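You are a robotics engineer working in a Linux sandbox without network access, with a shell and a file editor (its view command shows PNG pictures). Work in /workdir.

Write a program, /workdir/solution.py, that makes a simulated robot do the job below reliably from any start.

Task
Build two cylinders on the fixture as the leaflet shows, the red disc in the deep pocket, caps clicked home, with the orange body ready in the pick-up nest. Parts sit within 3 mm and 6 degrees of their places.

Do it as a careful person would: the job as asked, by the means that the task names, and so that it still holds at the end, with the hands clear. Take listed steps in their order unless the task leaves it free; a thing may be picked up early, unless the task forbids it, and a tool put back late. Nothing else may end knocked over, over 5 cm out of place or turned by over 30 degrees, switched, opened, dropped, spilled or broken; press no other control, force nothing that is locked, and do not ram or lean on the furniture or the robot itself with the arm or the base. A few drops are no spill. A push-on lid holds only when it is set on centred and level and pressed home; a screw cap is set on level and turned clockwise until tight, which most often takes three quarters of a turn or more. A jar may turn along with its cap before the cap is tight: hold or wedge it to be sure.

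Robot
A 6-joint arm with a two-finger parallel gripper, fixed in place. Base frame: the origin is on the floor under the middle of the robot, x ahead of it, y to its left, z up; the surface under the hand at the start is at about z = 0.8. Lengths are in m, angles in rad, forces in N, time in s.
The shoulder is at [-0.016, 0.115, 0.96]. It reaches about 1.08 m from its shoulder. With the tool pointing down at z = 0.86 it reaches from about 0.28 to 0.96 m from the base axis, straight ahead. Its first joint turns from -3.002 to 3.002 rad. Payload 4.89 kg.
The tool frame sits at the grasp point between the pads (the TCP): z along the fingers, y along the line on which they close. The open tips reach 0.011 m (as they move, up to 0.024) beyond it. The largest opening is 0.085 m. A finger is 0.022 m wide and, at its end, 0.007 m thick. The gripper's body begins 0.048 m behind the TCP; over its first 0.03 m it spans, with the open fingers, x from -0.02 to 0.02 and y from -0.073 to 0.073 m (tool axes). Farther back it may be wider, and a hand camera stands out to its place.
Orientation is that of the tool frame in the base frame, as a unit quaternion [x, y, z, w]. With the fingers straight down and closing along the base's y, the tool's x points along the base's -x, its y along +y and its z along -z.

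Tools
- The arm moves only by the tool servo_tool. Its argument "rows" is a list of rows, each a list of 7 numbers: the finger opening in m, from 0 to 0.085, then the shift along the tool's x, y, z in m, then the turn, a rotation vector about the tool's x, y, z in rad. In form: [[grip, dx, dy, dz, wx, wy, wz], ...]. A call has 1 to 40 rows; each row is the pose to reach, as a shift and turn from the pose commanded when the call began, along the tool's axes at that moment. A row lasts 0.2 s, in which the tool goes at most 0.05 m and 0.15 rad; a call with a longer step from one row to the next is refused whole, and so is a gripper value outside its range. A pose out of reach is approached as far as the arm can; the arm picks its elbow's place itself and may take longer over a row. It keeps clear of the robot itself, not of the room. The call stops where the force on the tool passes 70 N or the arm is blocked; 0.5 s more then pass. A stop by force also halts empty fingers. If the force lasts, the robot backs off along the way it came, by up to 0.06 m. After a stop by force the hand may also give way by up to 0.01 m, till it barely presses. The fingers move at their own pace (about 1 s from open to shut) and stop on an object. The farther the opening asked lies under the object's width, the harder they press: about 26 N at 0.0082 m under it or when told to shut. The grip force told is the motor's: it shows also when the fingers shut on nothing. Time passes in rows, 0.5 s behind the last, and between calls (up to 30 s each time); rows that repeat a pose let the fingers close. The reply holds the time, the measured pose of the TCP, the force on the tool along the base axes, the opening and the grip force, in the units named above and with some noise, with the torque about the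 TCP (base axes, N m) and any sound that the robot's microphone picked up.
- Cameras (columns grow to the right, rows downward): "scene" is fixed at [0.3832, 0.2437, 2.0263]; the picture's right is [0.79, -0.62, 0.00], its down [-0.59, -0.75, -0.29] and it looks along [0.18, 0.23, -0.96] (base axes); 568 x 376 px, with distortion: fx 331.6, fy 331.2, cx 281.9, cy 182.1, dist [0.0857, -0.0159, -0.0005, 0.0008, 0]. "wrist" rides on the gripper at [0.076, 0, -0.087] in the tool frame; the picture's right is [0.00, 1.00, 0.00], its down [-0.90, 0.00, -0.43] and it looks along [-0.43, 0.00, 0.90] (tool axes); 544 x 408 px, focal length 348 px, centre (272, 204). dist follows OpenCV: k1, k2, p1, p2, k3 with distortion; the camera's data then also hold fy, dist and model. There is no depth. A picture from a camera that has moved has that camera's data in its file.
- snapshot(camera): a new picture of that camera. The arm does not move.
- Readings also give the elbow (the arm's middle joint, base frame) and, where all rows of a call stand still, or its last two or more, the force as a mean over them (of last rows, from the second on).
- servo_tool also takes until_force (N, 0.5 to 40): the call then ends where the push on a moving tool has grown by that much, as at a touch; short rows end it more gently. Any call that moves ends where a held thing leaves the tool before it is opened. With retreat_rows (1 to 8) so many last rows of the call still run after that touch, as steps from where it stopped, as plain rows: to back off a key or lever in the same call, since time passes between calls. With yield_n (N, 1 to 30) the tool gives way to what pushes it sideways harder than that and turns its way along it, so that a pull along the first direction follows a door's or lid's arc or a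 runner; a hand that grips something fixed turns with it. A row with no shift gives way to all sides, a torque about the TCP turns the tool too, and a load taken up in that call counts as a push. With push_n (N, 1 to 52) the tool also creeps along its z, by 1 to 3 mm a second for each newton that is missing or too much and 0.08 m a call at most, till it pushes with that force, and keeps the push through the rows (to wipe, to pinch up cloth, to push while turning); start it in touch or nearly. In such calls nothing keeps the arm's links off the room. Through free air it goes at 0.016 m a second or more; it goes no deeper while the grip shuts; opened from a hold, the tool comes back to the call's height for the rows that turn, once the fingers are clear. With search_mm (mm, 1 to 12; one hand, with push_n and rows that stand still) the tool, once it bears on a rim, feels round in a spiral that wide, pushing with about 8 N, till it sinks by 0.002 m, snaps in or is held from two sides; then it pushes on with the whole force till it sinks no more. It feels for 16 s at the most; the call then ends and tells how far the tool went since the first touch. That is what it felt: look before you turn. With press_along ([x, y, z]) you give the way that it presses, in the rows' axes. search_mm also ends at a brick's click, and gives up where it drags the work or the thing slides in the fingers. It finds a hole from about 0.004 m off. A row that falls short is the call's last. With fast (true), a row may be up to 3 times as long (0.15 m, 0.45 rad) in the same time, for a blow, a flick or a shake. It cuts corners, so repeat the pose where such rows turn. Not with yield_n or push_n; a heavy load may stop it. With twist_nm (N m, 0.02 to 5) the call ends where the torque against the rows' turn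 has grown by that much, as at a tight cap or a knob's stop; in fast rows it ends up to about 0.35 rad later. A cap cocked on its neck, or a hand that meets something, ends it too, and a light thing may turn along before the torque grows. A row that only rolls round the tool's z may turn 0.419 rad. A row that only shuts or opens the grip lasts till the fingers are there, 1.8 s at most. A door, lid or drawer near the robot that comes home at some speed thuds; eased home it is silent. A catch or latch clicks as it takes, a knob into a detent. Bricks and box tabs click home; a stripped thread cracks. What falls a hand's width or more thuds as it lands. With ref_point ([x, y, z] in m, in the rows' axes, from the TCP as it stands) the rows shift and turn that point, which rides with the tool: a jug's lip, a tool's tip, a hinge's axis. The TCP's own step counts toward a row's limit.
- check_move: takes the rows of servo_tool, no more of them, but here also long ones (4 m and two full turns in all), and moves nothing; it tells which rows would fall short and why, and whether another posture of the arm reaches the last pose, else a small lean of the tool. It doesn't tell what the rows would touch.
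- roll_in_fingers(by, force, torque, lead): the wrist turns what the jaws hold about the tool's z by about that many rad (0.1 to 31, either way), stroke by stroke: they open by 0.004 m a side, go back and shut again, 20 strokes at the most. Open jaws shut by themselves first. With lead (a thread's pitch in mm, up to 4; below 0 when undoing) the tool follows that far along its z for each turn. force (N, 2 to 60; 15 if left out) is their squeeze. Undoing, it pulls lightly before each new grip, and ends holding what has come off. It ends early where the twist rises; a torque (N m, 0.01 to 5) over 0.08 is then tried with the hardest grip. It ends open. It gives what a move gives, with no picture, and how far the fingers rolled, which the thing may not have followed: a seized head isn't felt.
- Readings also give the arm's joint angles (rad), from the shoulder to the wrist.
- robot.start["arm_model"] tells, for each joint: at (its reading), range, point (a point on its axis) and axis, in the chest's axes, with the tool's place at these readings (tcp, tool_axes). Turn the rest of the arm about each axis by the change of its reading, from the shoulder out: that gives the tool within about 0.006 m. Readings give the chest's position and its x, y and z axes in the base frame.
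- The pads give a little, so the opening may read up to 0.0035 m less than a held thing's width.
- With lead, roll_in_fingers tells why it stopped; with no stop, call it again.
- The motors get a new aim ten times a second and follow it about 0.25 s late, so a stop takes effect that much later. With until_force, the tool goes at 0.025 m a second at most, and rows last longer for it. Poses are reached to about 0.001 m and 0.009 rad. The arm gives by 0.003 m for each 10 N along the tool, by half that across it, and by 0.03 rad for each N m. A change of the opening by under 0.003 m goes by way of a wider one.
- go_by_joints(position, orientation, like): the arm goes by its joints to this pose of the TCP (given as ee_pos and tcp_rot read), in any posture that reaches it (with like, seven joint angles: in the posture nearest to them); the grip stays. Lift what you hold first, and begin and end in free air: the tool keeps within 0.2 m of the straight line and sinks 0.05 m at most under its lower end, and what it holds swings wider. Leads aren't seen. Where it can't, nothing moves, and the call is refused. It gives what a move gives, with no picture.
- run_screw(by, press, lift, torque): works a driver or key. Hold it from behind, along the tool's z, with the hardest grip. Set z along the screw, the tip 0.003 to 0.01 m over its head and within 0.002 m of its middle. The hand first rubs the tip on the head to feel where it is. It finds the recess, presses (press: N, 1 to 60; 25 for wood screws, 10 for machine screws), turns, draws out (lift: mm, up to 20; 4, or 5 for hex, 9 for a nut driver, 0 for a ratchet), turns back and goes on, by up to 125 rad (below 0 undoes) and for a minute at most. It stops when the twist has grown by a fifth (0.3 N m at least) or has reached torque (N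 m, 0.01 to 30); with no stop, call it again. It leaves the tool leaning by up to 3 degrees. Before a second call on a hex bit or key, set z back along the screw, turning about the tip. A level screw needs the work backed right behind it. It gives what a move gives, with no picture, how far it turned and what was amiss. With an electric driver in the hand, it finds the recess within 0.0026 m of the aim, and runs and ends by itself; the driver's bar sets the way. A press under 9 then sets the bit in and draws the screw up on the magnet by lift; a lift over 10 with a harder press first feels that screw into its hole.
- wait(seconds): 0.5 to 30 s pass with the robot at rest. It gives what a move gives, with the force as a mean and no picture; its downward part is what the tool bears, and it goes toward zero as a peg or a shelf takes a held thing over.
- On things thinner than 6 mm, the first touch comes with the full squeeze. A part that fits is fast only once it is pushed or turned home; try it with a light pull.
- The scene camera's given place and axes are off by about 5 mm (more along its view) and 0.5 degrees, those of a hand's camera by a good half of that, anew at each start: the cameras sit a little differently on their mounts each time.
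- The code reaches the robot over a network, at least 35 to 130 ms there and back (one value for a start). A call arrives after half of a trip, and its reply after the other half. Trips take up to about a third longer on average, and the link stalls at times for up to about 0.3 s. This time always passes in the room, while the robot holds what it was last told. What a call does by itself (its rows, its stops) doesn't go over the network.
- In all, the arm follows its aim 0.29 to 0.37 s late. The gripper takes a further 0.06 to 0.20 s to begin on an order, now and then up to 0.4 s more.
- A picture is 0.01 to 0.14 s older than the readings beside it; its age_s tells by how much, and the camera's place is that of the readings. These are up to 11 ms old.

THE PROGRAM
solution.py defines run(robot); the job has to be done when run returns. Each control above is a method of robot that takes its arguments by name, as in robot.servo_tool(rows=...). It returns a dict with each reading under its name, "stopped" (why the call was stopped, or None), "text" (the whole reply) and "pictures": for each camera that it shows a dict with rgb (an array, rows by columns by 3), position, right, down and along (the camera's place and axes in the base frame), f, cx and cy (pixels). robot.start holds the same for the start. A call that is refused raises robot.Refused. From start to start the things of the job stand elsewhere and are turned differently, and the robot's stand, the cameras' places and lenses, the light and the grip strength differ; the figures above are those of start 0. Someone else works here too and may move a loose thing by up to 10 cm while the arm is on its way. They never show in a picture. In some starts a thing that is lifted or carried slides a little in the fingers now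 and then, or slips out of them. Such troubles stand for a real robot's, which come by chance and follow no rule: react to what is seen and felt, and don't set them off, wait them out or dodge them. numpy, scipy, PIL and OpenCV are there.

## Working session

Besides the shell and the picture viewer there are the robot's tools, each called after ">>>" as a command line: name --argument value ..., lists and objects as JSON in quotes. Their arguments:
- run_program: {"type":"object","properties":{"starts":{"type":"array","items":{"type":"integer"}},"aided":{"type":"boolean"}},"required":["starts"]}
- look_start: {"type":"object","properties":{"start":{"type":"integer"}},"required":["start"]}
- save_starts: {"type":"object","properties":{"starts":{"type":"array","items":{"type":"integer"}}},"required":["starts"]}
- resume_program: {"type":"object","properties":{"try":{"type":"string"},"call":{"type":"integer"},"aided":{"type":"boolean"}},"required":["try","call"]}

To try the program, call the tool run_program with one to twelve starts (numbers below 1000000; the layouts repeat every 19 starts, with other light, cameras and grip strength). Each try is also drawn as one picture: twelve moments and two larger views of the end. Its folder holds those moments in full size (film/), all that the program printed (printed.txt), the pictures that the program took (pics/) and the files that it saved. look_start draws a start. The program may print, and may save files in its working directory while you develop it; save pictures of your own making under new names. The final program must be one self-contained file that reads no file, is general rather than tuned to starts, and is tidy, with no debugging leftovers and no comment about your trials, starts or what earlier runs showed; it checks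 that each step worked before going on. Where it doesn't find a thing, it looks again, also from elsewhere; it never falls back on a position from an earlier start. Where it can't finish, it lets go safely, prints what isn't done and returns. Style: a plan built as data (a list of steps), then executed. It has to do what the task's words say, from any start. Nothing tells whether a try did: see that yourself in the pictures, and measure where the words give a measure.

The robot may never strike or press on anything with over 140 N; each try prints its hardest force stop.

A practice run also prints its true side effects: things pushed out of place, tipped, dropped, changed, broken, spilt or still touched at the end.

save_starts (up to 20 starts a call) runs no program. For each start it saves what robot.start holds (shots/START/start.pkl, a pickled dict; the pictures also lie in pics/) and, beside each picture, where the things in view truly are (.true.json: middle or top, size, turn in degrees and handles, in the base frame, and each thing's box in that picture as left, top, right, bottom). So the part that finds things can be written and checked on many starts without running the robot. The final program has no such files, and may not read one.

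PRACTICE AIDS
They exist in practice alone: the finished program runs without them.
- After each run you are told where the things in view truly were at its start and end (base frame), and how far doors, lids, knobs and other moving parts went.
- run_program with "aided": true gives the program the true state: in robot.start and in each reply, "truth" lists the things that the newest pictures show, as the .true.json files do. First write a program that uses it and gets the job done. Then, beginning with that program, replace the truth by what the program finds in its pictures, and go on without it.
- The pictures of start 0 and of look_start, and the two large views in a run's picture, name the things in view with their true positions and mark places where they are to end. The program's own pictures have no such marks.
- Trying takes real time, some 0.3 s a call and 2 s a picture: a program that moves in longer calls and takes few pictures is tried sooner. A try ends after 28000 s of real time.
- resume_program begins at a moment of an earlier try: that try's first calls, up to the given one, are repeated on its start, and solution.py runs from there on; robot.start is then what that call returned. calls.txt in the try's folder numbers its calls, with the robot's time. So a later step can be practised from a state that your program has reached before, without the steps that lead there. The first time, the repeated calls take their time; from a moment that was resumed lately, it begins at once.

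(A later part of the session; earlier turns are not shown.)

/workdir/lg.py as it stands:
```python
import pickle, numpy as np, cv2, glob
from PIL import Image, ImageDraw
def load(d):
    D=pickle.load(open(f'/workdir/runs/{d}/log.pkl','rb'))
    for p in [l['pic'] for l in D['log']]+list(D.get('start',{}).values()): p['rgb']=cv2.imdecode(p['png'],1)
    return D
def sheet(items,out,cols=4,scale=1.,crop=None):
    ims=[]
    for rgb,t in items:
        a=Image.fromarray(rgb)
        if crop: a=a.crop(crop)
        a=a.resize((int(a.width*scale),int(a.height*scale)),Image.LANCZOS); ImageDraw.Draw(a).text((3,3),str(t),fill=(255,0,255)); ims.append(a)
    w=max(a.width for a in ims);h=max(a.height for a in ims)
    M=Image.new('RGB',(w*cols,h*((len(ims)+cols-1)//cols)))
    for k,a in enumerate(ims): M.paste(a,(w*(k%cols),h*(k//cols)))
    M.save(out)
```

```bash
cd /workdir && cat src/c_find.py src/d_arm.py
```

```text
# ---------------------------------------------------------------- finding the station

def rigid_fit(nominal, seen, z):
    """The level frame at the height z that lays the nominal places best on the seen ones."""
    nominal, seen = (np.array(points)[:, :2] @ (1, 1j) for points in (nominal, seen))
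    spin = np.vdot(nominal - nominal.mean(), seen - seen.mean())
    origin = seen.mean() - spin / abs(spin) * nominal.mean()
    return Pose(np.array([origin.real, origin.imag, z]), turn(UP, np.degrees(np.angle(spin))))


def match_station(view, tolerance, least):
    """The station's frame, from the pattern of at least so many coloured parts in a view, or None."""
    pairs = [(index, place) for index, step in enumerate(LANDMARKS)
             for place, size in view.blobs(step.kind, step.home[2] + step.kind.height / 2) if 18 < size < 70]
    homes = np.array([step.home for step in LANDMARKS], float)
    best, best_merit = None, least - 1
    for (i, a), (j, b) in combinations(pairs, 2):
        if i == j or abs(apart(a, b) - apart(homes[i], homes[j])) > tolerance:
            continue
        expected = rigid_fit(homes[[i, j]], [a, b], 0).outward(homes)
        nearest = {index: place for index, place in sorted(pairs, key=lambda pair: -apart(pair[1], expected[pair[0]]))
                   if apart(place, expected[index]) < tolerance}
        merit = sum(1 - 0.3 * apart(place, expected[index]) / tolerance for index, place in nearest.items())
        if merit > best_merit:
            best, best_merit = rigid_fit(homes[list(nearest)], list(nearest.values()), 0), merit
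    return view.frame.carrying(best) if best else None


def calibrate(views, parts):
    """How the hand camera sits on its mount, from views of the same upright parts from many sides.

    Returns the mount, the parts at their measured places, and the typical miss in pixels.
    """
    frame, mount = views[0].frame, np.zeros(6)
    tops = np.array([part.at(part.kind.height) for part in parts])
    spread = np.array([4, 4, 4, 0.01, 0.01, 0.01])
    for reach in (15, 3, 0):
        sightings = []
        for view, (index, part) in product(views, enumerate(parts)):
            guess = Part(part.kind, tops[index] - part.kind.height * UP)
            if view.shows(guess):
                found = refine([view], scan([view], guess, reach) if reach else guess)
                if found.fit > 0.55:
                    sightings.append((view, index, view.pixels(found.at(part.kind.height))))

        def misses(values):
            for view in views:
                view.set_camera(frame, values[:6] * spread)
            places = values[6:].reshape(-1, 3)
            heights = places[:, 2] - [part.at(part.kind.height)[2] for part in parts]
            return np.concatenate([np.ravel([view.pixels(places[index]) - pixel for view, index, pixel in sightings]),
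                                   0.2 * values[:6], heights - heights.mean(), 0.01 * (places - tops).ravel()])

        solution = least_squares(misses, np.append(mount / spread, tops), loss="soft_l1", f_scale=0.4)
        miss = np.median(np.abs(misses(solution.x)[:2 * len(sightings)])) if len(sightings) > 12 else np.inf
        mount, tops = solution.x[:6] * spread, solution.x[6:].reshape(-1, 3)
    return mount, [Part(part.kind, top - part.kind.height * UP) for part, top in zip(parts, tops)], miss


def outline_of(lines, circles, z):
    """Points along level lines and circles, with their tangents."""
    points, tangents = [], []
    for line in lines:
        for a, b in zip(line, line[1:]):
            points.append(np.linspace((*a, z), (*b, z), int(apart(a, b) / 1.5) + 2)[1:-1])
            tangents.append(np.tile(unit((b[0] - a[0], b[1] - a[1], 0)), (len(points[-1]), 1)))
    for x, y, radius in circles:
        ring, outward = circle(np.array([x, y, z]), radius, spacing=1)
        points.append(ring)
        tangents.append(np.cross(UP, outward))
    return np.concatenate(points), np.concatenate(tangents)


def fit_outline(views, outline, reach):
    """The shift that lays an outline on the edges in the pictures, and how well it fits there."""
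    points, tangents = outline_of(*outline)
    shift = np.zeros(3)
    for shifts, width in ((grid(reach, 0.8, *LEVEL), 1.5), (grid(1.5, 0.5, *AXES), 1), (grid(0.4, 0.1, *AXES), 1)):
        total = 0
        for view in views:
            normals = view.normals(points, tangents)
            total = total + line_score(view, WHITE.tint, points + shift + shifts[:, None], normals, width)
        shift = shift + shifts[np.argmax(total)]
    return shift, float(total.max()) / len(views)


# ---------------------------------------------------------------- finding a part that isn't where it was

def newly_seen(view, earlier):
    """Where a picture differs from an earlier one that was taken from there, from 0 to 1."""
    size = view.rgb.shape[1::-1]
    corners = np.array(list(product((0.2, 0.8), repeat=2))) * size
    before = earlier.pixels([view.on_level(corner, 15) for corner in corners])
    warp = cv2.getPerspectiveTransform(before.astype(np.float32), corners.astype(np.float32))
    old = cv2.warpPerspective(earlier.rgb, warp, size, borderMode=cv2.BORDER_REPLICATE)
    old *= np.median((view.rgb + 1) / (old + 1), axis=(0, 1))
    near = np.ones((3, 3))
    change = np.maximum(view.rgb - cv2.dilate(old, near), cv2.erode(old, near) - view.rgb).max(2)
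    return np.clip((change - 5) / 10, 0, 1)


def likely_places(views, maps, kind, places):
    """Those of the places that the maps of the views agree on best, with the best one first."""
    total, count = 0, 0
    for view, weights in zip(views, maps):
        blur = 0.45 * kind.radius * view.focal[0] / view.camera.place[2]
        pixels = view.pixels(places)
        seen = sample(view.free, pixels)
        total = total + seen * np.sqrt(sample(cv2.GaussianBlur(weights * view.free, (0, 0), blur), pixels).clip(0))
        count = count + seen
    merit, places, found = (total / (count + 0.7)).ravel(), places.reshape(-1, 3), []
    while len(found) < 5 and merit.max() > 0.2:
        found.append(places[np.argmax(merit)])
        merit[np.linalg.norm(places - found[-1], axis=1) < 2.5 * kind.radius + 10] = 0
    return found


def block(low, high, step):
    """Places that fill a box, as rows of a table."""
    places = np.stack(np.meshgrid(*(np.arange(a, b + step, step) for a, b in zip(low, high))), -1)
    return places.reshape(len(places), -1, 3).astype(float)


def pose_score(view, kind, points, normals, outline):
    return outline_score(view, kind, points, normals, outline) if kind.hue else edge_score(view, kind, points, normals, outline, 1.1)


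def face_score(views, part):
    """How clearly the edges inside the outline are seen, which tell a part's top from its underside."""
    total = 0
    for view in views:
        points, normals, outline = part_edges(view, part)
        inner = points[None, ~outline]
        strength = max(line_score(view, part.kind.tint, inner + shift, normals[~outline], 1)[0] for shift in grid(0.5, 0.5, *LEVEL))
        total += (strength - 0.2) * inner.shape[1]
    return total


def fit_any_pose(views, kind, middle):
    """The best fit for a part that may stand, lie or lean in any way near this place."""
    upright = Part(kind, middle - kind.height / 2 * UP)
    one_way = kind.stack[0][0] > kind.stack[-1][0]
    axes = [turn(UP, heading) @ turn((0, 1, 0), tilt) @ UP
            for tilt, step in ((0, 360), (25, 45), (50, 30), (75, 20), (90, 15), (108, 15), (135, 30), (180, 360))
            for heading in range(0, 360, step) if one_way or tilt < 90 or (tilt == 90 and heading < 180)]
    shifts = grid(6, 1.5, *AXES)
    fits = sorted((best_shift(views, upright.turned(axis), shifts, pose_score) for axis in axes), key=lambda part: -part.fit)
    best = max((polish(views, part, pose_score) for part in fits[:4]), key=lambda part: part.fit)
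    ways = [polish(views, best.turned(side * best.axis), edge_score) for side in ((1, -1) if kind.rings else (1,))]
    best = max(ways, key=lambda part: face_score(views, part))
    if not (one_way or kind.rings) and best.tilt > 90:
        best = best.turned(-best.axis)
    return best_shift(views, best, np.zeros((1, 3)), outline_score)


def polish(views, part, score, angles=(12, 6, 3, 1.5)):
    """Turns and shifts a part in ever smaller steps for as long as its fit improves."""
    for angle in angles:
        shifts = grid(angle / 4, angle / 8, *AXES)
        part = best_shift(views, part, shifts, score)
        for _ in range(4):
            tries = [best_shift(views, part.turned(turn(pivot, side * angle) @ part.axis), shifts, score)
                     for pivot in across(part.axis) for side in (1, -1)]
            best = max(tries, key=lambda other: other.fit)
            if best.fit <= part.fit:
                break
            part = best
    return part


def gleam_in_bore(views, kind, body):
    """How clearly the top of a piston or spring shows in the bore of a body, from 0 to 1."""
    height, bright, *dark = kind.gleam
    _, outward = circle(np.zeros(3), 7)
    middles = body.at(height) + np.concatenate([grid(3, 0.5, *LEVEL) + rise * UP for rise in range(-2, 5)])
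    total = 0
    for view in views:
        lustre = view.coloured(kind) * view.tinted(kind.tint).clip(0)
        light, *beside = (sample(lustre, view.pixels(middles[:, None] + radius * outward)) for radius in (bright, *dark))
        total = total + ((light - np.mean(beside, 0)) / (light + 15)).mean(1)
    return float(total.max()) / len(views)


# ---------------------------------------------------------------- the arm

class Trouble(Exception):
    """Something didn't go as planned."""


class Slip(Trouble):
    """The held part has left the fingers."""


class Arm:
    """Moves the hand in the station's frame and keeps track of the pose that it was told."""

    def __init__(self, robot):
        self.robot, self.reading = robot, robot.start
        self.frame = Pose(TABLE_HEIGHT * UP, AXES)
        self.mount = np.zeros(6)
        self.told = self.tool
        self.opening = 85
        self.held = None        # the part in the fingers, in the tool's axes

    @property
    def tool(self):
        return Pose(1000 * np.array(self.reading["ee_pos"]), Rotation.from_quat(self.reading["tcp_rot"]).as_matrix())

    @property
    def pose(self):
        return self.tool.seen_from(self.frame)

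    @property
    def aim(self):
        return self.told.seen_from(self.frame)

    @property
    def width(self):
        return 1000 * self.reading["width"]

    def look(self, camera="wrist"):
        picture = self.robot.snapshot(camera=camera)["pictures"][camera]
        if camera == "wrist":
            return View(picture, self.frame, self.mount, self.tool, self.width)
        return View(picture, self.frame)

    def send(self, poses, **options):
        """One call through the poses. Tells whether it ran to its end."""
        steps = [pose.seen_from(self.aim) for pose in poses]
        rows = [[self.opening / 1000, *(step.place / 1000), *Rotation.from_matrix(step.axes).as_rotvec()] for step in steps]
        try:
            self.reading = self.robot.servo_tool(rows=np.array(rows).tolist(), **options)
        except self.robot.Refused as refusal:
            raise Trouble(f"a move was refused ({refusal})") from refusal
        stopped, end = self.reading["stopped"], self.frame.carrying(poses[-1])
        if not stopped:
            self.told = end
        elif "row's line" in stopped:
            way = unit(end.place - self.told.place)
            self.told = Pose(self.told.place + way * (way @ (self.tool.place - self.told.place)), end.axes)
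        else:
            self.told = self.tool
        if self.held and (self.width < 3 or "left the tool" in (stopped or "")):
            name, self.held = self.held.kind.name, None
            raise Slip(f"the {name} slipped out of the fingers")
        return not stopped

    def follow(self, poses, pace=35, rest=3, **options):
        """Goes through the poses in straight lines, by at most the pace in each row."""
        corners = [np.append(pose.place, hand_angles(pose)) for pose in (self.aim, *poses)]
        path = []
        for a, b in zip(corners, corners[1:]):
            count = int(max(np.linalg.norm(b[:3] - a[:3]) / pace, np.abs(b[3:] - a[3:]).sum() / 7)) + 1
            path += [hand(values[:3], *values[3:]) for values in np.linspace(a, b, count + 1)[1:]]
        stretches = [path[first:first + 22] for first in range(0, len(path), 22)]
        stretches[-1] += path[-1:] * rest
        return all(self.send(stretch, **options) for stretch in stretches)

    def go(self, *poses, pace=35):
        """Goes through free air and makes sure that the hand has arrived."""
        if not self.follow(poses, pace):
            raise Trouble("the arm was stopped on its way")
        for _ in range(3):
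            miss = self.pose.seen_from(poses[-1])
            if np.linalg.norm(miss.place) < 6 and Rotation.from_matrix(miss.axes).magnitude() < 0.025:
                return
            self.told = self.tool
            self.follow(poses[-1:], 15)
        raise Trouble("a pose is out of reach")

    def shift(self, way, pace=10, **options):
        """Moves by so much from the pose told. Tells whether it got there without a stop."""
        return self.follow([self.aim.shifted(way)], pace, rest=2, **options)

    def settle(self, point, target, tolerance):
        """Brings a point that rides with the tool onto the target, going by the measured pose."""
        for _ in range(5):
            miss = target - self.pose.outward(point)
            if np.hypot(miss[0], miss[1]) < tolerance and abs(miss[2]) < tolerance + 0.5:
                return
            self.shift(miss * np.clip(0.2 + 0.25 * np.linalg.norm(miss), 0.4, 0.9))
        if np.linalg.norm(target - self.pose.outward(point)) > 2.5:
            raise Trouble("the hand didn't settle")

    def lower(self, depth, force, pace=1):
        """Goes down by the depth at most. Tells whether it touched something with that force."""
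        return not self.shift(-depth * UP, max(pace, depth / 20), until_force=force)

    def grip(self, opening):
        self.opening = min(opening, 85)
        self.send([self.aim] * 4)

    def release(self, spare=7):
        """Opens the fingers by so much beyond what they hold."""
        self.held, opening = None, self.width + spare + 1
        for _ in range(3):
            self.grip(opening)
            if self.width > self.opening - 3:
                return
        raise Trouble("the fingers didn't open")

    def rise(self):
        """Goes straight up to where the empty hand is clear of everything."""
        if self.aim.place[2] < TRAVEL_HEIGHT - 10:
            self.follow([self.aim.shifted(20 * UP), self.aim.shifted(max(TRAVEL_HEIGHT - self.aim.place[2], 20) * UP)], 18, rest=1)

    def travel(self, pose, opening=85):
        """Takes the empty hand to a pose, by way of the travel height."""
        self.rise()
        self.opening = opening
        self.go(*([pose.shifted((TRAVEL_HEIGHT - pose.place[2]) * UP)] if pose.place[2] < TRAVEL_HEIGHT else []), pose)

    def look_from(self, pose):
        self.travel(pose)
        return self.look()
```

```bash
cd /workdir && cat src/e_grasp.py; cat dv.py; cat hooks.py; cat drops.py; cat tr.sh
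```

```text
# ---------------------------------------------------------------- planning a grasp

YAW_RANGE = (-85, 195)
PITCH_RANGE = (-40, 70)


@dataclass(frozen=True)
class Grasp:
    pose: Pose
    opening: float
    width: float
    sure: bool      # whether it is known how the part will sit in the fingers
    cost: float


def hand_points(opening):
    """Points on the outside of the fingers, the gripper, the camera and the wrist, in the tool's axes."""
    half, tip = opening / 2, fingertip(opening)
    points = [(x, side * (half + share * thickness), tip - back)
              for back, thickness in ((0, 7), (8, 8), (17, 13), (27, 18), (38, 22), (55, 32))
              for x, share, side in product(np.linspace(-11, 11, 5), (0, 0.5, 1), (1, -1))]
    points += product((-20, 0, 20), np.linspace(-1, 1, 15) * (60 + 0.15 * opening), (-48, -78))
    points += product((55, 75, 95), np.linspace(-40, 40, 6), (-77,))
    wrist = [circle(-back * UP, radius, UP, 20)[0] for back, radius in ((85, 38), (160, 45), (242, 65))]
    return np.concatenate([points, *wrist])


class Ground:
    """The height over the table of some boxes and parts."""

    def __init__(self, boxes, parts):
        self.boxes = np.array(list(boxes), float)
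        self.discs = np.array([(*part.at((bottom + top) / 2)[:2], radius, part.at(top)[2] if part.tilt < 5 else part.rims[:, 2].max())
                               for part in parts for radius, bottom, top in part.kind.stack]).reshape(-1, 4)

    def clearance(self, points, margin):
        """How high the lowest of the points is over the ground, with everything made wider by the margin."""
        x, y = points[:, :1], points[:, 1:2]
        left, right, front, back, top = self.boxes.T
        boxes = top * ((x > left - margin) & (x < right + margin) & (y > front - margin) & (y < back + margin))
        middle_x, middle_y, radius, top = self.discs.T
        discs = top * (np.hypot(x - middle_x, y - middle_y) < radius + margin)
        return float((points[:, 2] - np.concatenate([boxes, discs], 1).max(1)).min())


def boxes_around(place, leads=True):
    """The boxes of the hardware, but for those that this place lies in, since they are hollow there."""
    return [(left, right, front, back, top) for left, right, front, back, top in (HARDWARE | LEADS if leads else HARDWARE).values()
            if not (left < place[0] < right and front < place[1] < back and place[2] < top - 3)]


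def upright_pitch(axis):
    """The pitch of the hand that brings an axis, given in the tool's axes, nearest to upright."""
    wanted = np.degrees(np.arctan2(axis[0], -axis[2]))
    return float(np.clip((wanted - np.mean(PITCH_RANGE) + 180) % 360 - 180 + np.mean(PITCH_RANGE), *PITCH_RANGE))


def grasp_options(part, ground, margin):
    """Ways to take hold of a part that keep the hand clear of the ground by the margin."""
    kind, standing = part.kind, part.tilt < 5
    _, bottom, top = kind.stack[-1]
    core = np.array([part.at(height) for height in np.arange(bottom + 0.25, top, 0.5)])
    heading = np.degrees(np.arctan2(part.axis[1], part.axis[0]))
    yaws = [*np.arange(-75, 196, 15), *(() if standing else np.clip((heading + np.array([-60, 120])) % 360 - 120, *YAW_RANGE))]
    slides = np.linspace(-1, 1, 3) * 3 if standing and margin > 1 else np.arange(-12, 13, 1.5 if margin > 1 else 1)
    tip, floor = fingertip(kind.width), part.rims[:, 2].min()
    for yaw, pitch, spare in product(yaws, (0, -20, PITCH_RANGE[0]), (12, 6)):
        axes = hand((0, 0, 0), yaw, pitch).axes
        square = abs(part.axis @ axes[:, 1]) < 0.15
        if pitch and (standing or not square or part.middle[1] > -60):
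            continue
        span = np.ptp(part.rims @ axes[:, 1])
        opening = min(min(span, kind.width + 4) + spare if standing else span + spare, 85)
        fingers = np.concatenate([hand_points(opening), hand_points(kind.width)])
        for along in slides:
            tips = part.at(kind.pinch) if standing else part.middle + 7 * axes[:, 2]
            pose = Pose(tips - axes @ (along, 0, tip), axes)
            points = pose.outward(fingers)
            lift = max(1.2 - ground.clearance(points, margin), 0 if standing else floor + 1 - points[:, 2].min(), 0)
            if standing and lift > (0 if margin > 1 else top - kind.pinch - 3):
                continue
            pose = pose.shifted(lift * UP)
            pinched, beside = (local[(np.abs(local[:, 0]) < 11 + slack) & (local[:, 2] < tip + slack)]
                               for local, slack in ((pose.inward(core), -1), (pose.inward(part.rims), 1.5)))
            length = len(pinched) / 2
            if length < 2:
                continue
            sure = square and np.abs(beside[:, 1]).max(initial=0) < kind.width / 2 + 1.5
            axis = part.axis @ axes
            left_over = Part(kind, UP, hand((0, 0, 0), 0, upright_pitch(axis)).axes @ axis).tilt if sure else part.tilt + 20
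            cost = (0.1 * max(left_over - 22, 0) + 3 * (not square) + 0.02 * abs(pitch) + abs(along) * (0.3 if standing else 0.05)
                    + (spare < 10) + lift * standing - 0.3 * min(length, 10))
            yield Grasp(pose, opening, kind.width if sure else span, sure, cost)


def plan_grasp(part, others, yaw, failed):
    """The best grasp near this yaw, and unlike the ones that have failed. Tight ones are a last resort."""
    def cost(grasp):
        like = sum(abs(grasp.pose.axes[:, 1] @ other.pose.axes[:, 1]) > 0.9 for other in failed
                   if apart(other.pose.place, grasp.pose.place) < 20)
        return grasp.cost + 0.004 * abs(hand_angles(grasp.pose)[0] - yaw) + 4 * like

    options = []
    for margin, leads, penalty in ((2.5, True, 0), (1, False, 5), (0, False, 9), (-2, False, 16)):
        if options and min(map(cost, options)) < penalty - 3:
            break
        ground = Ground(boxes_around(part.middle, leads), others)
        options += [replace(grasp, cost=grasp.cost + penalty) for grasp in grasp_options(part, ground, margin)]
    if not options:
        raise Trouble(f"the fingers can't get at the {part.kind.name}")
    return min(options, key=cost)
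import glob,pickle,time,sys
exec(''.join(open(f).read() for f in sorted(glob.glob('/workdir/src/*.py'))))
from lg import sheet
np.set_printoptions(suppress=True,precision=2,linewidth=200)
KN={'red disc part':RED,'green practice body':GREEN,'orange practice body':ORANGE,'wide white piston':WHITE,'narrow brass piston':BRASS,'copper spring':SPRING,'yellow practice cap':CAP}
class Log:
    def __init__(s,d):
        s.L=pickle.load(open(f'/workdir/runs/{d}/log.pkl','rb')); s.by={l['n']:l for l in s.L}; s.frame=Pose(*s.L[-1]['frame']); s.mount=s.L[-1]['mount']; s.c={}
    def __getitem__(s,n):
        if n not in s.c:
            l=s.by[n]; p=dict(l['pic']); p['rgb']=cv2.imdecode(p['png'],1)
            v=View(p,s.frame,s.mount,Pose(*l['tool']),l['width']) if l['cam']=='wrist' else View(p,s.frame); v.raw=p['rgb']; v.n=n; v.tag=l['tag']
            v.truth=[(KN[t['name']],s.frame.inward(np.array(t['centre'])*1000),t) for t in l['truth'] if t['name'] in KN]; s.c[n]=v
        return s.c[n]
    def between(s,a,b): return [s[n] for n in s.by if a<=n<=b]
    def before(s,n,k): return [s[m] for m in s.by if m<=n][-k:] if False else [s[m] for m in [m for m in s.by if m<=n][-k:]]
def draw(v,parts,k=2,crop=None):
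    im=cv2.resize(v.raw,None,fx=k,fy=k,interpolation=cv2.INTER_CUBIC)
    for p in parts:
        P,N,o=part_edges(v,p)
        for q,oo in zip(v.pixels(P),o): cv2.circle(im,tuple(((q+.5)*k*16-8).astype(int)),12,(0,255,255) if oo else (255,0,255),-1,cv2.LINE_AA,4)
    if crop is not None:
        c=(v.pixels(np.array(crop[0],float))*k).astype(int); h=crop[1]*k
        im=cv2.copyMakeBorder(im,h,h,h,h,cv2.BORDER_CONSTANT)[max(c[1],0):c[1]+2*h,max(c[0],0):c[0]+2*h]
    return im


# ======== dev hooks
import pickle as _pk, time as _tm, traceback as _tb, sys as _sys
np.set_printoptions(suppress=True, precision=1, linewidth=200)
_L=[]; _T=open('trace.txt','w',buffering=1); _n=[0]; _truth=[None]
_KN={'red disc part':RED,'green practice body':GREEN,'orange practice body':ORANGE,'wide white piston':WHITE,'narrow brass piston':BRASS,'copper spring':SPRING,'yellow practice cap':CAP}
def _w(*a): print(_n[0],*a,file=_T)
_print=print
def print(*a,**k):
    if 'file' in k: return _print(*a,**k)
    _w('>>>',*a)
    if not str(a[0]).startswith('Done'): _print(*a)
def _f(x):
    if isinstance(x,Part): return f"<{x.kind.name[:6]} {np.round(x.foot,2).tolist()} ax {np.round(x.axis,2).tolist() if x.tilt>.01 else ''} fit {x.fit:.2f}>"
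    if isinstance(x,Grasp): return f"<grasp {x.pose.place} {np.round(hand_angles(x.pose))} op {x.opening:.0f} w {x.width:.0f} sure {x.sure} cost {x.cost:.1f}>"
    if isinstance(x,Pose): return f"<pose {x.place} {np.degrees(np.arctan2(x.axes[1,0],x.axes[0,0])):.2f}>"
    if isinstance(x,(tuple,list)): return '['+' '.join(map(_f,x))+']'
    if isinstance(x,float): return f'{x:.2f}'
    if isinstance(x,View): return 'V'
    return str(x)
def _wrap(o,name):
    g=getattr(o,name) if o else globals()[name]
    def h(*a,**k):
        t=_tm.process_time(); r=g(*a,**k); t=_tm.process_time()-t; _w('   ',name,'->',_f(r),f'({t:.0f}s)' if t>2 else ''); return r
    setattr(o,name,h) if o else globals().__setitem__(name,h)
for _k in ('calibrate','fit_outline','plan_grasp','gleam_in_bore','fit_any_pose','likely_places','match_station'): _wrap(None,_k)
for _k in ('locate','examine','press_home'): _wrap(Job,_k)
_sh=Job.sight_held
def _sight(s):
    b=s.arm.held; _sh(s)
    if s.arm.held is not b: _w('    slid',_f(b),_f(s.arm.held))
Job.sight_held=_sight
_pf=Job.perform
def _perform(s,step):
    try: return _pf(s,step)
    except Exception: _w(_tb.format_exc()); raise
Job.perform=_perform
_pp=Job.prepare
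def _prepare(s):
    try: return _pp(s)
    except Exception: _w(_tb.format_exc()); raise
Job.prepare=_prepare
def _callers(): return '/'.join([f.name for f in _tb.extract_stack() if f.name not in('h','run','_run','perform','attempt','<genexpr>','<listcomp>','follow','_send','_look','_callers','<module>','_refine','_perform','_prepare','_sight')][-3:])
_s0=Arm.send
def _send(s,poses,**k):
    _n[0]+=1
    try: return _s0(s,poses,**k)
    finally:
        r=s.reading; c=_callers()
        if 'look_from' not in c and 'rise' not in c or r['stopped']:
            _w(c,'t',r['time_s'],s.pose.place,np.round(hand_angles(s.pose),1),'foot %s'%s.pose.outward(s.held.foot) if s.held else '','F',np.array(r.get('mean force') or r['contact_force']),'w %.1f'%s.width,(r['stopped'] or '')[:30],[l for l in r['text'].split('\n') if 'heard' in l] or '')
Arm.send=_send
def _look(s,camera='wrist'):
    _n[0]+=1; r=s.robot.snapshot(camera=camera); p=r['pictures'][camera]; c=_callers()
    v=View(p,s.frame,s.mount,s.tool,s.width) if camera=='wrist' else View(p,s.frame)
    q=dict(p); rgb=q.pop('rgb'); q['png']=cv2.imencode('.jpg',rgb,[cv2.IMWRITE_JPEG_QUALITY,97,cv2.IMWRITE_JPEG_SAMPLING_FACTOR,0x111111])[1]
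    T=r.get('truth') or []; T=T['things'] if isinstance(T,dict) else T
    _L.append(dict(n=_n[0],tag=c,cam=camera,pic=q,tool=(s.tool.place,s.tool.axes),width=s.width,frame=(s.frame.place,s.frame.axes),mount=s.mount,truth=T))
    near=[(apart(s.frame.inward(1000*np.array(t['centre'])),s.pose.place),i,t) for i,t in enumerate(T) if t['name'] in _KN]
    _w('look',c,s.pose.place,*[f"| {t['name'][:8]} {s.frame.inward(1000*np.array(t['centre']))} t{t.get('tilt')}"+(f" inhand {s.tool.inward(1000*np.array(t['centre']))}" if s.held else '') for d,i,t in sorted(near) if d<(15 if s.held else 50)])
    return v
Arm.look=_look
_r0=refine
def _refine(*a,**k):
    r=_r0(*a,**k)
    if 'calibrate' not in _callers(): _w('    refine',_f(r))
    return r
refine=_refine
_run=run
def run(robot):
    try: _run(robot)
    except Exception: _print(_tb.format_exc()[-900:]); _w(_tb.format_exc())
    finally: _pk.dump(_L,open('log.pkl','wb'))

# ---- practice only: let go of the part on purpose somewhere on its way, to exercise the recovery
_rng=np.random.default_rng(); _dropped=set(); _armed=[None]
_DROP=lambda step: True
_c0=Job.carry
def _carry(s,step,goal,yaw):
    if step not in _dropped and _DROP(step) and step.kind is not RED: _dropped.add(step); _armed[0]=step
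    return _c0(s,step,goal,yaw)
Job.carry=_carry
_g0=Arm.go
def _go(s,*poses,pace=35):
    if not _armed[0] or not s.held: return _g0(s,*poses,pace=pace)
    step=_armed[0]; _armed[0]=None
    corners=[np.append(p.place,hand_angles(p)) for p in (s.aim,*poses)]; path=[]
    for a,b in zip(corners,corners[1:]):
        n=int(max(np.linalg.norm(b[:3]-a[:3])/pace,np.abs(b[3:]-a[3:]).sum()/7))+1
        path+=[hand(v[:3],*v[3:]) for v in np.linspace(a,b,n+1)[1:]]
    ok=[i for i,p in enumerate(path) if p.place[1]>10 or _rng.random()<.3]
    k=int(_rng.choice(ok[:-1])); path=(path+path[-1:]*4)[:k+4]
    rows=[[0 if i<k else min(s.width+14,85)/1000,*(q.place/1000),*Rotation.from_matrix(q.axes).as_rotvec()] for i,q in enumerate(p.seen_from(s.aim) for p in path)]
    _n[0]+=1; s.reading=s.robot.servo_tool(rows=np.array(rows).tolist()); s.told=s.frame.carrying(path[-1]) if not s.reading['stopped'] else s.tool; s.held=None
    _w('DROP at',path[k].place,s.reading['stopped'])
    raise Slip(f'DROP {step.kind.name} at {path[k].place}')
Arm.go=_go
_pf2=Job.perform; _skip=set()
def _perform2(s,step):
    if step.site in _skip: return True
    if not _pf2(s,step):
        print('FAILED',step)
        if s.arm.held: s.lay_down(step,True)
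        if step.action=='seat': _skip.add(step.site)
    return True
Job.perform=_perform2
ATTEMPTS=7
#!/bin/bash
# tr.sh run from to [pattern to drop]
awk -v a=$2 -v b=$3 '$1>=a && $1<=b' runs/$1/trace.txt | grep -v "look_from\|take_survey\|${4:-settle}" | sed 's/_run_code\///; s/_run_module_as_main\///; s/  */ /g; s/stopped in row/STOP/' | cut -c1-170
```

```bash
cd /workdir && cat src/f_job.py
```

```text
# ---------------------------------------------------------------- the job

ATTEMPTS = 14
GOOD_FIT = 0.55


def peck_pattern():
    """Shifts to try, in the tool's x and y: rings round the aim, then along the pads, where a part can slide."""
    for radius, count in ((0, 1), (0.8, 6), (1.5, 10), (2.3, 12), (3.2, 2), (4, 2), (5, 2)):
        yield np.zeros(2)
        for angle in np.linspace(0, 2 * np.pi, count, endpoint=False):
            yield radius * np.array([np.cos(angle), np.sin(angle)])


class Job:
    """What is known of the station and its parts, and the actions that the plan names."""

    def __init__(self, robot):
        self.arm = Arm(robot)
        self.start = self.arm.tool
        self.survey = []        # the first pictures
        self.surveyed = {}      # for each step, its part as those pictures show it
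        self.parts = {}         # for each step, its part as it was last seen
        self.strayed = set()    # the steps whose part may have moved since
        self.fallen = set()     # the steps whose part has fallen at some time
        self.bodies = {}        # for each site, the body in it
        self.failed = []        # grasps that didn't work

    def others(self, step):
        return [part for other, part in self.parts.items() if other is not step]

    # ------------------------------------------------------------ getting the lie of the land

    def prepare(self):
        for _ in range(3):
            try:
                self.find_station()
                return self.take_survey()
            except Trouble as trouble:
                print(f"Looking again: {trouble}.")
        raise Trouble("the station wasn't found")

    def first_sight(self):
        """The station's frame roughly, from the scene camera or else from turning the hand camera about."""
        arm, views = self.arm, []
        arm.frame = Pose(TABLE_HEIGHT * UP, AXES)
        for yaw in (0, 45, 90, -45, -90):
            arm.travel(hand(arm.frame.inward(self.start.place), yaw))
            views += [arm.look("scene"), arm.look()]
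            for view, tolerance in product(views[-2:], (25, 40)):
                if frame := match_station(view, tolerance, 4):
                    return frame
        for view in views:
            if frame := match_station(view, 15, 3):
                return frame
        raise Trouble("the parts rail isn't in sight")

    def find_station(self):
        arm = self.arm
        arm.frame = self.first_sight()
        for _ in range(4):
            frame = match_station(arm.look_from(hand(*OVERVIEW)), 15, 3)
            if frame is None:
                break
            moved, arm.frame = apart(frame.place, arm.frame.place), frame
            if moved < 20:
                return
        raise Trouble("the parts rail isn't under the hand")

    def take_survey(self):
        """Calibrates the hand camera, ties the frame to the fixture and the nest, and places the parts."""
        arm = self.arm
        views = [arm.look_from(hand(*stop)) for stop in SURVEY]
        arm.mount, parts, miss = calibrate(views, [Part(step.kind, np.array(step.home, float)) for step in LANDMARKS])
        if miss > 0.5:
            raise Trouble("the pictures of the parts don't agree")
        rise = np.median([part.foot[2] - step.home[2] for part, step in zip(parts, LANDMARKS)])
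        self.reframe(views, Pose(rise * UP, AXES))
        nominal, seen = [], []
        for outline in (FIXTURE_OUTLINE, NEST_OUTLINE):
            middle = outline_of(*outline)[0].mean(0)
            close = [view for view in views if view.camera.inward(middle)[2] < 240 and view.shows(Part(CAP, middle), 0.95)]
            shift, fit = fit_outline(close, outline, 18) if close else (None, 0)
            if fit < GOOD_FIT:
                raise Trouble("the fixture or the nest wasn't recognised")
            nominal.append(middle)
            seen.append(middle + shift)
        self.reframe(views, rigid_fit(nominal, seen, 0))
        self.survey = views
        for step in PLAN:
            guess = Part(step.kind, np.array(step.home, float))
            self.surveyed[step] = scan([view for view in views if view.shows(guess, 1)] or views[:1], guess, 27)
        self.parts = dict(self.surveyed)

    def reframe(self, views, correction):
        self.arm.frame = self.arm.frame.carrying(correction)
        for view in views:
            view.set_camera(self.arm.frame, self.arm.mount)

    # ------------------------------------------------------------ finding a part

    def inspect(self, place, yaws):
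        """Pictures of a place from above, with the camera on different sides of it."""
        x, y = np.clip(place[0], -400, 400), np.clip(place[1], -230, 210)
        if y > 90:
            x = np.clip(x, -235, 30)
        here = hand_angles(self.arm.aim)[0]
        order = yaws if abs(here - yaws[0]) <= abs(here - yaws[-1]) else yaws[::-1]
        return [self.arm.look_from(hand((x, y, max(TRAVEL_HEIGHT, place[2] + 85)), yaw)) for yaw in order]

    def locate(self, step):
        """The step's part as it is now: first where it was last seen, then wherever something has changed."""
        kind, last = step.kind, self.parts[step]
        if step not in self.strayed:
            views = self.inspect(last.middle, (90, 0))
            lowest = SHALLOW.rim if apart(last.foot, SHALLOW.floor) < 3 else -np.inf
            part = refine(views, scan(views, last, 8, lowest), AXES, lowest)
            if part.fit > GOOD_FIT and abs(part.foot[2] - last.foot[2]) < 3.5:
                return replace(part, foot=np.append(part.foot[:2], last.foot[2]))
            print(f"The {kind.name} isn't where it was.")
        best = Part(kind, last.foot)
        for place in self.clues(step):
            best = max(best, self.examine(step, place), key=lambda part: part.fit)
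            if best.fit > GOOD_FIT + 0.1:
                break
        if best.fit < GOOD_FIT - 0.1:
            raise Trouble(f"the {kind.name} wasn't found")
        return best

    def clues(self, step):
        """Places where the step's part may be, found by taking the first pictures again."""
        kind, last, first = step.kind, self.parts[step].middle, self.surveyed[step]
        if last[1] < -60:
            yield last
        taken = [self.surveyed[other] for other in PLAN[:PLAN.index(step)]]
        nearest = sorted(self.survey, key=lambda view: apart(view.on_level(view.centre - (0, 40), 0), last))
        views, maps, tried = [], [], []
        for batch, reach in ((nearest[:7], 140), (nearest[7:], 330)):
            for earlier in (view for view in self.survey if view in batch):
                pose = earlier.tool.seen_from(self.arm.frame)
                view = self.arm.look_from(hand(pose.place, *hand_angles(pose)))
                views.append(view)
                maps.append(newly_seen(view, earlier) * view.coloured_apart_from(kind, self.others(step))
                            * (1 if kind.hue else 0.2 + 0.8 * view.outside(taken, 41)))
            low, high = np.maximum(last[:2] - reach, (-420, -230)), np.minimum(last[:2] + reach, (420, 300))
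            places = likely_places(views, maps, kind, block((*low, 4), (*high, 68), 4))
            showing = [view for view in views if view.shows(first)]
            if showing and scan(showing, first, 8).fit > GOOD_FIT:
                places.insert(0, first.middle)
            for place in places:
                if all(apart(place, other) > 10 for other in tried):
                    tried.append(place)
                    yield place
        yield np.array(step.home) + kind.height / 2 * UP

    def examine(self, step, place):
        """The step's part in whatever pose fits best near this place."""
        kind, others = step.kind, self.others(step)
        views = self.inspect(place, (180, 90, 0))
        if kind.hue:
            maps = [view.coloured_apart_from(kind, others) for view in views]
            place = (likely_places(views, maps, kind, block(place - 20, place + 20, 2)) or [place])[0]
        part = fit_any_pose(views, kind, place)
        if part.tilt < (4 if kind.rings else 12):
            part = refine(views, part.turned(UP), AXES)
        if any(kind.resembles(other.kind) and np.linalg.norm(part.middle - other.middle) < 0.4 * other.kind.radius for other in others):
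            return replace(part, fit=0)
        return part

    # ------------------------------------------------------------ taking and carrying

    def pick(self, step, part):
        """Grips the part and notes how it sits in the fingers."""
        arm, kind = self.arm, step.kind
        grasp = plan_grasp(part, self.others(step), step.site.yaw, self.failed)
        tips = fingertip(grasp.width) * UP
        target = grasp.pose.outward(tips)
        above = 8 - Ground(boxes_around(part.middle), [part, *self.others(step)]).clearance(grasp.pose.outward(hand_points(grasp.opening)), 12)
        arm.travel(grasp.pose.shifted(above * UP), grasp.opening)
        arm.settle(tips, target + above * UP, 0.9 if grasp.cost < 4 else 0.4)
        self.confirm(part)
        self.failed.append(grasp)
        if arm.lower(above, 5, 3):
            if arm.pose.outward(tips)[2] > target[2] + 3:
                raise Trouble(f"the fingers touched something above the {kind.name}")
            arm.shift(1.2 * UP)
        else:
            arm.settle(tips, target, 0.8)
        arm.grip(0)
        least, most = (kind.width - 4.5, kind.width + 2) if grasp.sure else (3, 80)
        if not least < arm.width < most:
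            self.strayed.add(step)
            arm.grip(grasp.opening)
            raise Trouble(f"the fingers didn't close on the {kind.name} as expected")
        self.failed.pop()
        held = part.seen_from(arm.pose)
        if grasp.sure:
            held = held.turned(held.axis * (1, 0, 1))
            held = replace(held, foot=held.foot * (1, 0, 1))
        arm.held = held
        return grasp

    def confirm(self, part):
        """Makes sure with a last look that the part is still under the hand."""
        view = self.arm.look()
        if part.tilt < 5 and view.shows(part, 0.6):
            seen = scan([view], part, 6)
            if seen.fit < 0.3 or (seen.fit > GOOD_FIT and apart(seen.foot, part.foot) > 2.5):
                raise Trouble(f"the {part.kind.name} is no longer under the hand")

    def sight_held(self):
        """Looks whether the held part has slid down or turned between the pads."""
        arm = self.arm
        pose, views = arm.pose, [arm.look()]
        part, down = arm.held.carried_by(pose), pose.axes[:, 2]
        pinched, fits = part.at((part.kind.pinch + part.kind.height) / 2), {}
        for angle in range(-24, 25, 2):
            lean = turn(pose.axes[:, 1], angle)
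            guess = Part(part.kind, pinched + lean @ (part.foot - pinched), lean @ part.axis)
            fits[angle] = best_shift(views, best_shift(views, guess, grid(10, 0.5, down), outline_score), grid(1.5, 0.15, down), edge_score)
        angle = max(fits, key=lambda other: fits[other].fit)
        seen = fits[angle if abs(angle) > 3 else 0]
        if np.linalg.norm(seen.foot - part.foot) > 1.5:
            print(f"The {part.kind.name} has slid in the fingers.")
            arm.held = seen.seen_from(pose)

    def carry(self, step, goal, yaw):
        """Carries the held part low over the hardware, by way of the gate if it has to cross the duct."""
        arm = self.arm
        start, (first_yaw, pitch) = arm.aim.place, hand_angles(arm.aim)
        stops = [(start[0], start[1], first_yaw)]
        if (start[1] < 150) != (goal[1] < 150) or 30 < start[1] < 150:
            gate = np.clip(start[0] if start[1] > 30 else goal[0], *GATE)
            stops.append((gate, np.clip(start[1], 0, 165), first_yaw))
            stops.append((gate, np.clip(goal[1], 0, 165), yaw))
        stops.append((goal[0], goal[1], yaw))
        load = np.concatenate([hand_points(arm.width), arm.held.rims])
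        swept = np.concatenate([hand((x, y, 0), turned, pitch).outward(load)
                                for a, b in zip(stops, stops[1:]) for x, y, turned in np.linspace(a, b, 25)])
        ground = Ground((HARDWARE | LEADS).values(), self.others(step))
        height = max(9 - ground.clearance(swept, 5), start[2] + 10)
        self.strayed.add(step)
        if not arm.shift((height - start[2]) * UP, 12):
            raise Trouble(f"the {step.kind.name} is caught")
        arm.go(*(hand((x, y, height), turned, pitch) for x, y, turned in stops[1:]), pace=22)

    def lay_down(self, step, stand_up):
        """Puts the held part on the bare table, turned as near to upright as the hand allows."""
        arm = self.arm
        pitch = upright_pitch(arm.held.axis) if stand_up else hand_angles(arm.aim)[1]
        yaw = 0 if stand_up else min((0, 90, 180), key=lambda turned: (hand((0, 0, 0), turned).axes @ arm.held.axis)[0])
        self.carry(step, BARE_TABLE, yaw)
        tilted = hand((*BARE_TABLE, 0), yaw, pitch)
        load = np.concatenate([hand_points(arm.width), hand_points(arm.width + 16), arm.held.rims])
        middle = tilted.outward(arm.held.middle)
        resting = tilted.shifted((BARE_TABLE[0] - middle[0], BARE_TABLE[1] - middle[1], -tilted.outward(load)[:, 2].min()))
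        arm.go(resting.shifted(22 * UP), pace=12)
        if not arm.lower(14, 4, 2):
            arm.lower(14, 3)
        self.parts[step] = arm.held.carried_by(arm.pose)
        arm.shift(0.8 * UP)
        arm.release(15)
        arm.shift(40 * UP)

    # ------------------------------------------------------------ the actions of the plan

    def bring(self, step, goal, rim):
        """Carries the held part over the goal and holds it upright above the rim."""
        arm = self.arm
        self.carry(step, goal, step.site.yaw)
        if step.kind.rings:
            self.sight_held()
        axes, above = hand((0, 0, 0), step.site.yaw, upright_pitch(arm.held.axis)).axes, np.append(goal[:2], rim + 10)
        arm.go(Pose(above - axes @ arm.held.foot, axes), pace=10)
        arm.settle(arm.held.foot, above, 1.2)

    def foot_height(self):
        return self.arm.pose.outward(self.arm.held.foot)[2]

    def enter(self, goal, rim, least, floor, force):
        """Lowers the held part toward the floor. If it sticks before the least depth, it is tried a little aside."""
        arm = self.arm
        if arm.lower(self.foot_height() - rim - 2.5, force, 1.5):
            rim = self.foot_height()
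            arm.shift(2.5 * UP)
        for aside in peck_pattern():
            arm.settle(arm.held.foot, np.append(goal[:2] + arm.pose.axes[:2, :2] @ aside, rim + 2.5), 0.55)
            if not arm.lower(self.foot_height() - floor, force) or self.foot_height() < rim - least:
                return
            rim = max(rim, self.foot_height())
            arm.shift((rim + 2.5 - self.foot_height()) * UP)
        raise Trouble(f"the {arm.held.kind.name} doesn't go in")

    def seat(self, step):
        goal, rim = np.array(step.site.floor), step.site.rim
        self.bring(step, goal, rim)
        self.enter(goal, rim, max(rim - goal[2] - 3, 1.5), goal[2] - 3, 5)
        self.let_go(step)

    def insert(self, step):
        """The part is let go inside the bore, with the fingertips still above the body."""
        arm, body = self.arm, self.bodies[step.site]
        top = body.at(body.kind.height)
        self.bring(step, top, top[2])
        below_tips = arm.pose.outward(hand_points(arm.width))[:, 2].min() - self.foot_height()
        self.enter(top, top[2] - RECESS, 1.8, top[2] + 2 - below_tips, 3)
        self.let_go(step)

    def close(self, step):
        body = self.bodies[step.site]
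        top = body.at(body.kind.height)
        self.bring(step, top, top[2])
        self.enter(top, top[2] + 0.8, 2.2, top[2] - RECESS - 1, 6)
        self.arm.lower(self.foot_height() - top[2] + RECESS + 4, 10)
        self.let_go(step)

    def let_go(self, step):
        self.parts[step] = self.arm.held.carried_by(self.arm.pose)
        self.arm.release()
        self.arm.rise()

    # ------------------------------------------------------------ checking

    def is_done(self, step):
        """Looks whether the step's part is in its place. A cap is also pressed home and felt."""
        site, kind, body = step.site, step.kind, self.bodies.get(step.site)
        if self.arm.held or step not in self.strayed or apart(self.parts[step].foot, site.floor) > 45:
            return False
        if step.action == "insert":
            views = [self.arm.look_from(hand(body.foot + (45, 0, TRAVEL_HEIGHT - body.foot[2]), 0)), *self.inspect(body.middle, (90,))]
            seen = refine(views, body, LEVEL, site.rim)
            if seen.fit < 0.45 or gleam_in_bore(views, kind, body) < 0.3:
                return False
            self.bodies[site] = seen
            self.parts[step] = Part(kind, body.at(2))
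            return True
        foot = body.at(body.kind.height - RECESS) if body else np.array(site.floor)
        lowest = foot[2] + RECESS - 0.5 if body else site.rim
        views = self.inspect(foot, (90, 0))
        part = refine(views, scan(views, Part(kind, foot), 4, lowest), AXES, lowest)
        if part.fit < 0.45 or apart(part.foot, foot) > 2.2 or abs(part.foot[2] - foot[2]) > (4.5 if body else 2):
            return False
        if step in self.fallen and face_score(views, part) < face_score(views, part.turned(-UP)):
            return False
        if body and not self.press_home(step, foot + kind.height * UP):
            return False
        self.parts[step] = replace(part, foot=np.append(part.foot[:2], foot[2]))
        self.bodies.setdefault(site, self.parts[step])
        return True

    def press_home(self, step, top):
        """Presses a cap with the shut fingers. Tells whether its top is then as low as that of a clicked one."""
        arm, tips = self.arm, fingertip(0) * UP
        arm.travel(hand(top + (fingertip(0) + 14) * UP, step.site.yaw), 0)
        arm.grip(0)
        for force in (20, 30, 38):
            arm.settle(tips, top + 7 * UP, 1)
            arm.lower(20, force)
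            pressed = arm.pose.outward(tips)[2]
            arm.shift((top[2] + 7 - pressed) * UP)
            if abs(pressed - top[2] - 0.3) < 1.5:
                return True
        return False

    # ------------------------------------------------------------ carrying out a step

    def attempt(self, step):
        """Fetches the step's part and either puts it in its place or, if it has fallen over, stands it up."""
        arm = self.arm
        try:
            if arm.held:
                self.lay_down(step, True)
            part = self.parts[step] = self.locate(step)
            if part.tilt < 5:
                self.strayed.discard(step)
                self.pick(step, part)
                getattr(self, step.action)(step)
            else:
                print(f"The {step.kind.name} has fallen over and is stood up again.")
                self.fallen.add(step)
                self.strayed.add(step)
                self.lay_down(step, self.pick(step, part).sure)
        except Slip as slip:
            print(f"Trouble: {slip}.")
            self.fallen.add(step)
            self.strayed.add(step)
            self.parts[step] = Part(step.kind, arm.pose.place * (1, 1, 0))

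    def perform(self, step):
        """Tries a step until a check shows that it is done. Tells whether it came to that."""
        for action in (self.attempt, self.is_done) * ATTEMPTS:
            try:
                if action(step):
                    return True
            except Trouble as trouble:
                print(f"Trouble: {trouble}.")
        return False

    def leave(self, step):
        """Lets go of what is held, on the bare table, and takes the hand away."""
        try:
            if self.arm.held:
                self.lay_down(step, True)
            if self.survey:
                self.arm.travel(hand(*OVERVIEW))
        except Trouble as trouble:
            print(f"Trouble: {trouble}.")


def run(robot):
    job, steps = Job(robot), list(PLAN)
    try:
        job.prepare()
        while steps and job.perform(steps[0]):
            print(f"Done: {steps.pop(0)}.")
    except Exception as error:
        print(f"Stopped: {error}.")
    job.leave(steps[0] if steps else None)
    print("Not done: " + "; ".join(map(str, steps)) + "." if steps else "The job is done.")
```

```bash
cd /workdir && ls runs | tail -20; grep -n "fit_any_pose\|DROP\|likely_places\|examine\|>>>" runs/015_start13/trace.txt | head -40 | cut -c1-200
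```

```text
012_start12
012_start14
012_start16
012_start3
012_start7
013_start0
013_start14
013_start5
014_start1
014_start2
014_start3
014_start4
014_start6
014_start7
014_start8
014_start9
015_start10
015_start11
015_start13
015_start15
80:71 >>> Done: red disc to the deep pocket.
95:83 DROP at [-75.  144.4  82.4] None
96:83 >>> Trouble: DROP wide white piston at [-75.  144.4  82.4].
117:102     likely_places -> [[-64.  123.3  36. ] [-52.  131.3   4. ] [-72.  111.3  68. ] [-52.  203.3  32. ] [-232.   215.3   60. ]] 
119:104 look examine/inspect/look_from [-65.  124.  125.7] | wide whi [-65.4 121.5  44.2] t0
121:106 look examine/inspect/look_from [-64.5 123.5 125.2] | wide whi [-65.4 121.5  44.2] t0
123:108 look examine/inspect/look_from [-63.5 122.8 125.9] | wide whi [-65.4 121.5  44.2] t0
124:108     fit_any_pose -> <wide w [-65.29, 121.99, 39.5] ax [0.0, 0.0, -1.0] fit 0.85> (3s)
125:108     examine -> <wide w [-65.29, 121.99, 39.5] ax [0.0, 0.0, -1.0] fit 0.85> (4s)
127:108 >>> The wide white piston has fallen over and is stood up again.
138:117 >>> Trouble: the fingers touched something above the wide white piston.
153:132     likely_places -> [[-65.3 126.   32. ] [-65.3 118.   68. ] [-105.3   -2.     8. ] [-73.3 146.    4. ] [-41.3 198.   36. ]] 
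155:134 look examine/inspect/look_from [-66.4 125.2 125.4] | wide whi [-65.4 121.5  44.2] t0
157:136 look examine/inspect/look_from [-65.4 125.3 125.7] | wide whi [-65.4 121.5  44.2] t0
159:138 look examine/inspect/look_from [-64.9 125.8 125.8] | wide whi [-65.4 121.5  44.2] t0
160:138     fit_any_pose -> <wide w [-65.36, 121.7, 39.81] ax [0.01, -0.02, -1.0] fit 0.85> (4s)
161:138     examine -> <wide w [-65.36, 121.7, 39.81] ax [0.01, -0.02, -1.0] fit 0.85> (4s)
163:138 >>> The wide white piston has fallen over and is stood up again.
174:147 >>> Trouble: the fingers touched something above the wide white piston.
189:162     likely_places -> [[-65.3 125.5  32. ] [-65.3 117.5  68. ] [-105.3   -2.5    8. ] [-73.3 145.5   4. ] [-41.3 201.5  32. ]] 
191:164 look examine/inspect/look_from [-65.9 125.2 124.6] | wide whi [-65.4 121.5  44.2] t0
193:166 look examine/inspect/look_from [-65.5 124.7 124.8] | wide whi [-65.4 121.5  44.2] t0
195:168 look examine/inspect/look_from [-64.9 125.2 125.5] | wide whi [-65.4 121.5  44.2] t0
196:168     fit_any_pose -> <wide w [-65.23, 121.76, 40.18] ax [-0.01, -0.02, -1.0] fit 0.84> (4s)
197:168     examine -> <wide w [-65.23, 121.76, 40.18] ax [-0.01, -0.02, -1.0] fit 0.84> (4s)
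199:168 >>> The wide white piston has fallen over and is stood up again.
210:177 >>> Trouble: the fingers touched something above the wide white piston.
225:192     likely_places -> [[-65.3 125.5  32. ] [-65.3 117.5  68. ] [-73.3 145.5   4. ] [-105.3   -2.5    8. ] [-41.3 197.5  36. ]] 
227:194 look examine/inspect/look_from [-66.2 125.6 125.8] | wide whi [-65.4 121.5  44.2] t0
229:196 look examine/inspect/look_from [-64.9 125.1 125.7] | wide whi [-65.4 121.5  44.2] t0
231:198 look examine/inspect/look_from [-65.7 125.8 125.7] | wide whi [-65.4 121.5  44.2] t0
232:198     fit_any_pose -> <wide w [-65.23, 121.83, 39.62] ax [-0.01, -0.02, -1.0] fit 0.84> (4s)
233:198     examine -> <wide w [-65.23, 121.83, 39.62] ax [-0.01, -0.02, -1.0] fit 0.84> (4s)
235:198 >>> The wide white piston has fallen over and is stood up again.
246:207 >>> Trouble: the fingers touched something above the wide white piston.
261:222     likely_places -> [[-65.3 125.6  32. ] [-65.3 117.6  68. ] [-105.3   -2.4    8. ] [-73.3 145.6   4. ] [-41.3 197.6  36. ]] 
263:224 look examine/inspect/look_from [-65.7 123.  124.4] | wide whi [-65.4 121.5  44.2] t0
265:226 look examine/inspect/look_from [-65.4 125.6 124.8] | wide whi [-65.4 121.5  44.2] t0
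267:228 look examine/inspect/look_from [-65.3 125.5 124.7] | wide whi [-65.4 121.5  44.2] t0
268:228     fit_any_pose -> <wide w [-65.23, 121.89, 40.0] ax [-0.01, -0.02, -1.0] fit 0.84> (4s)
```

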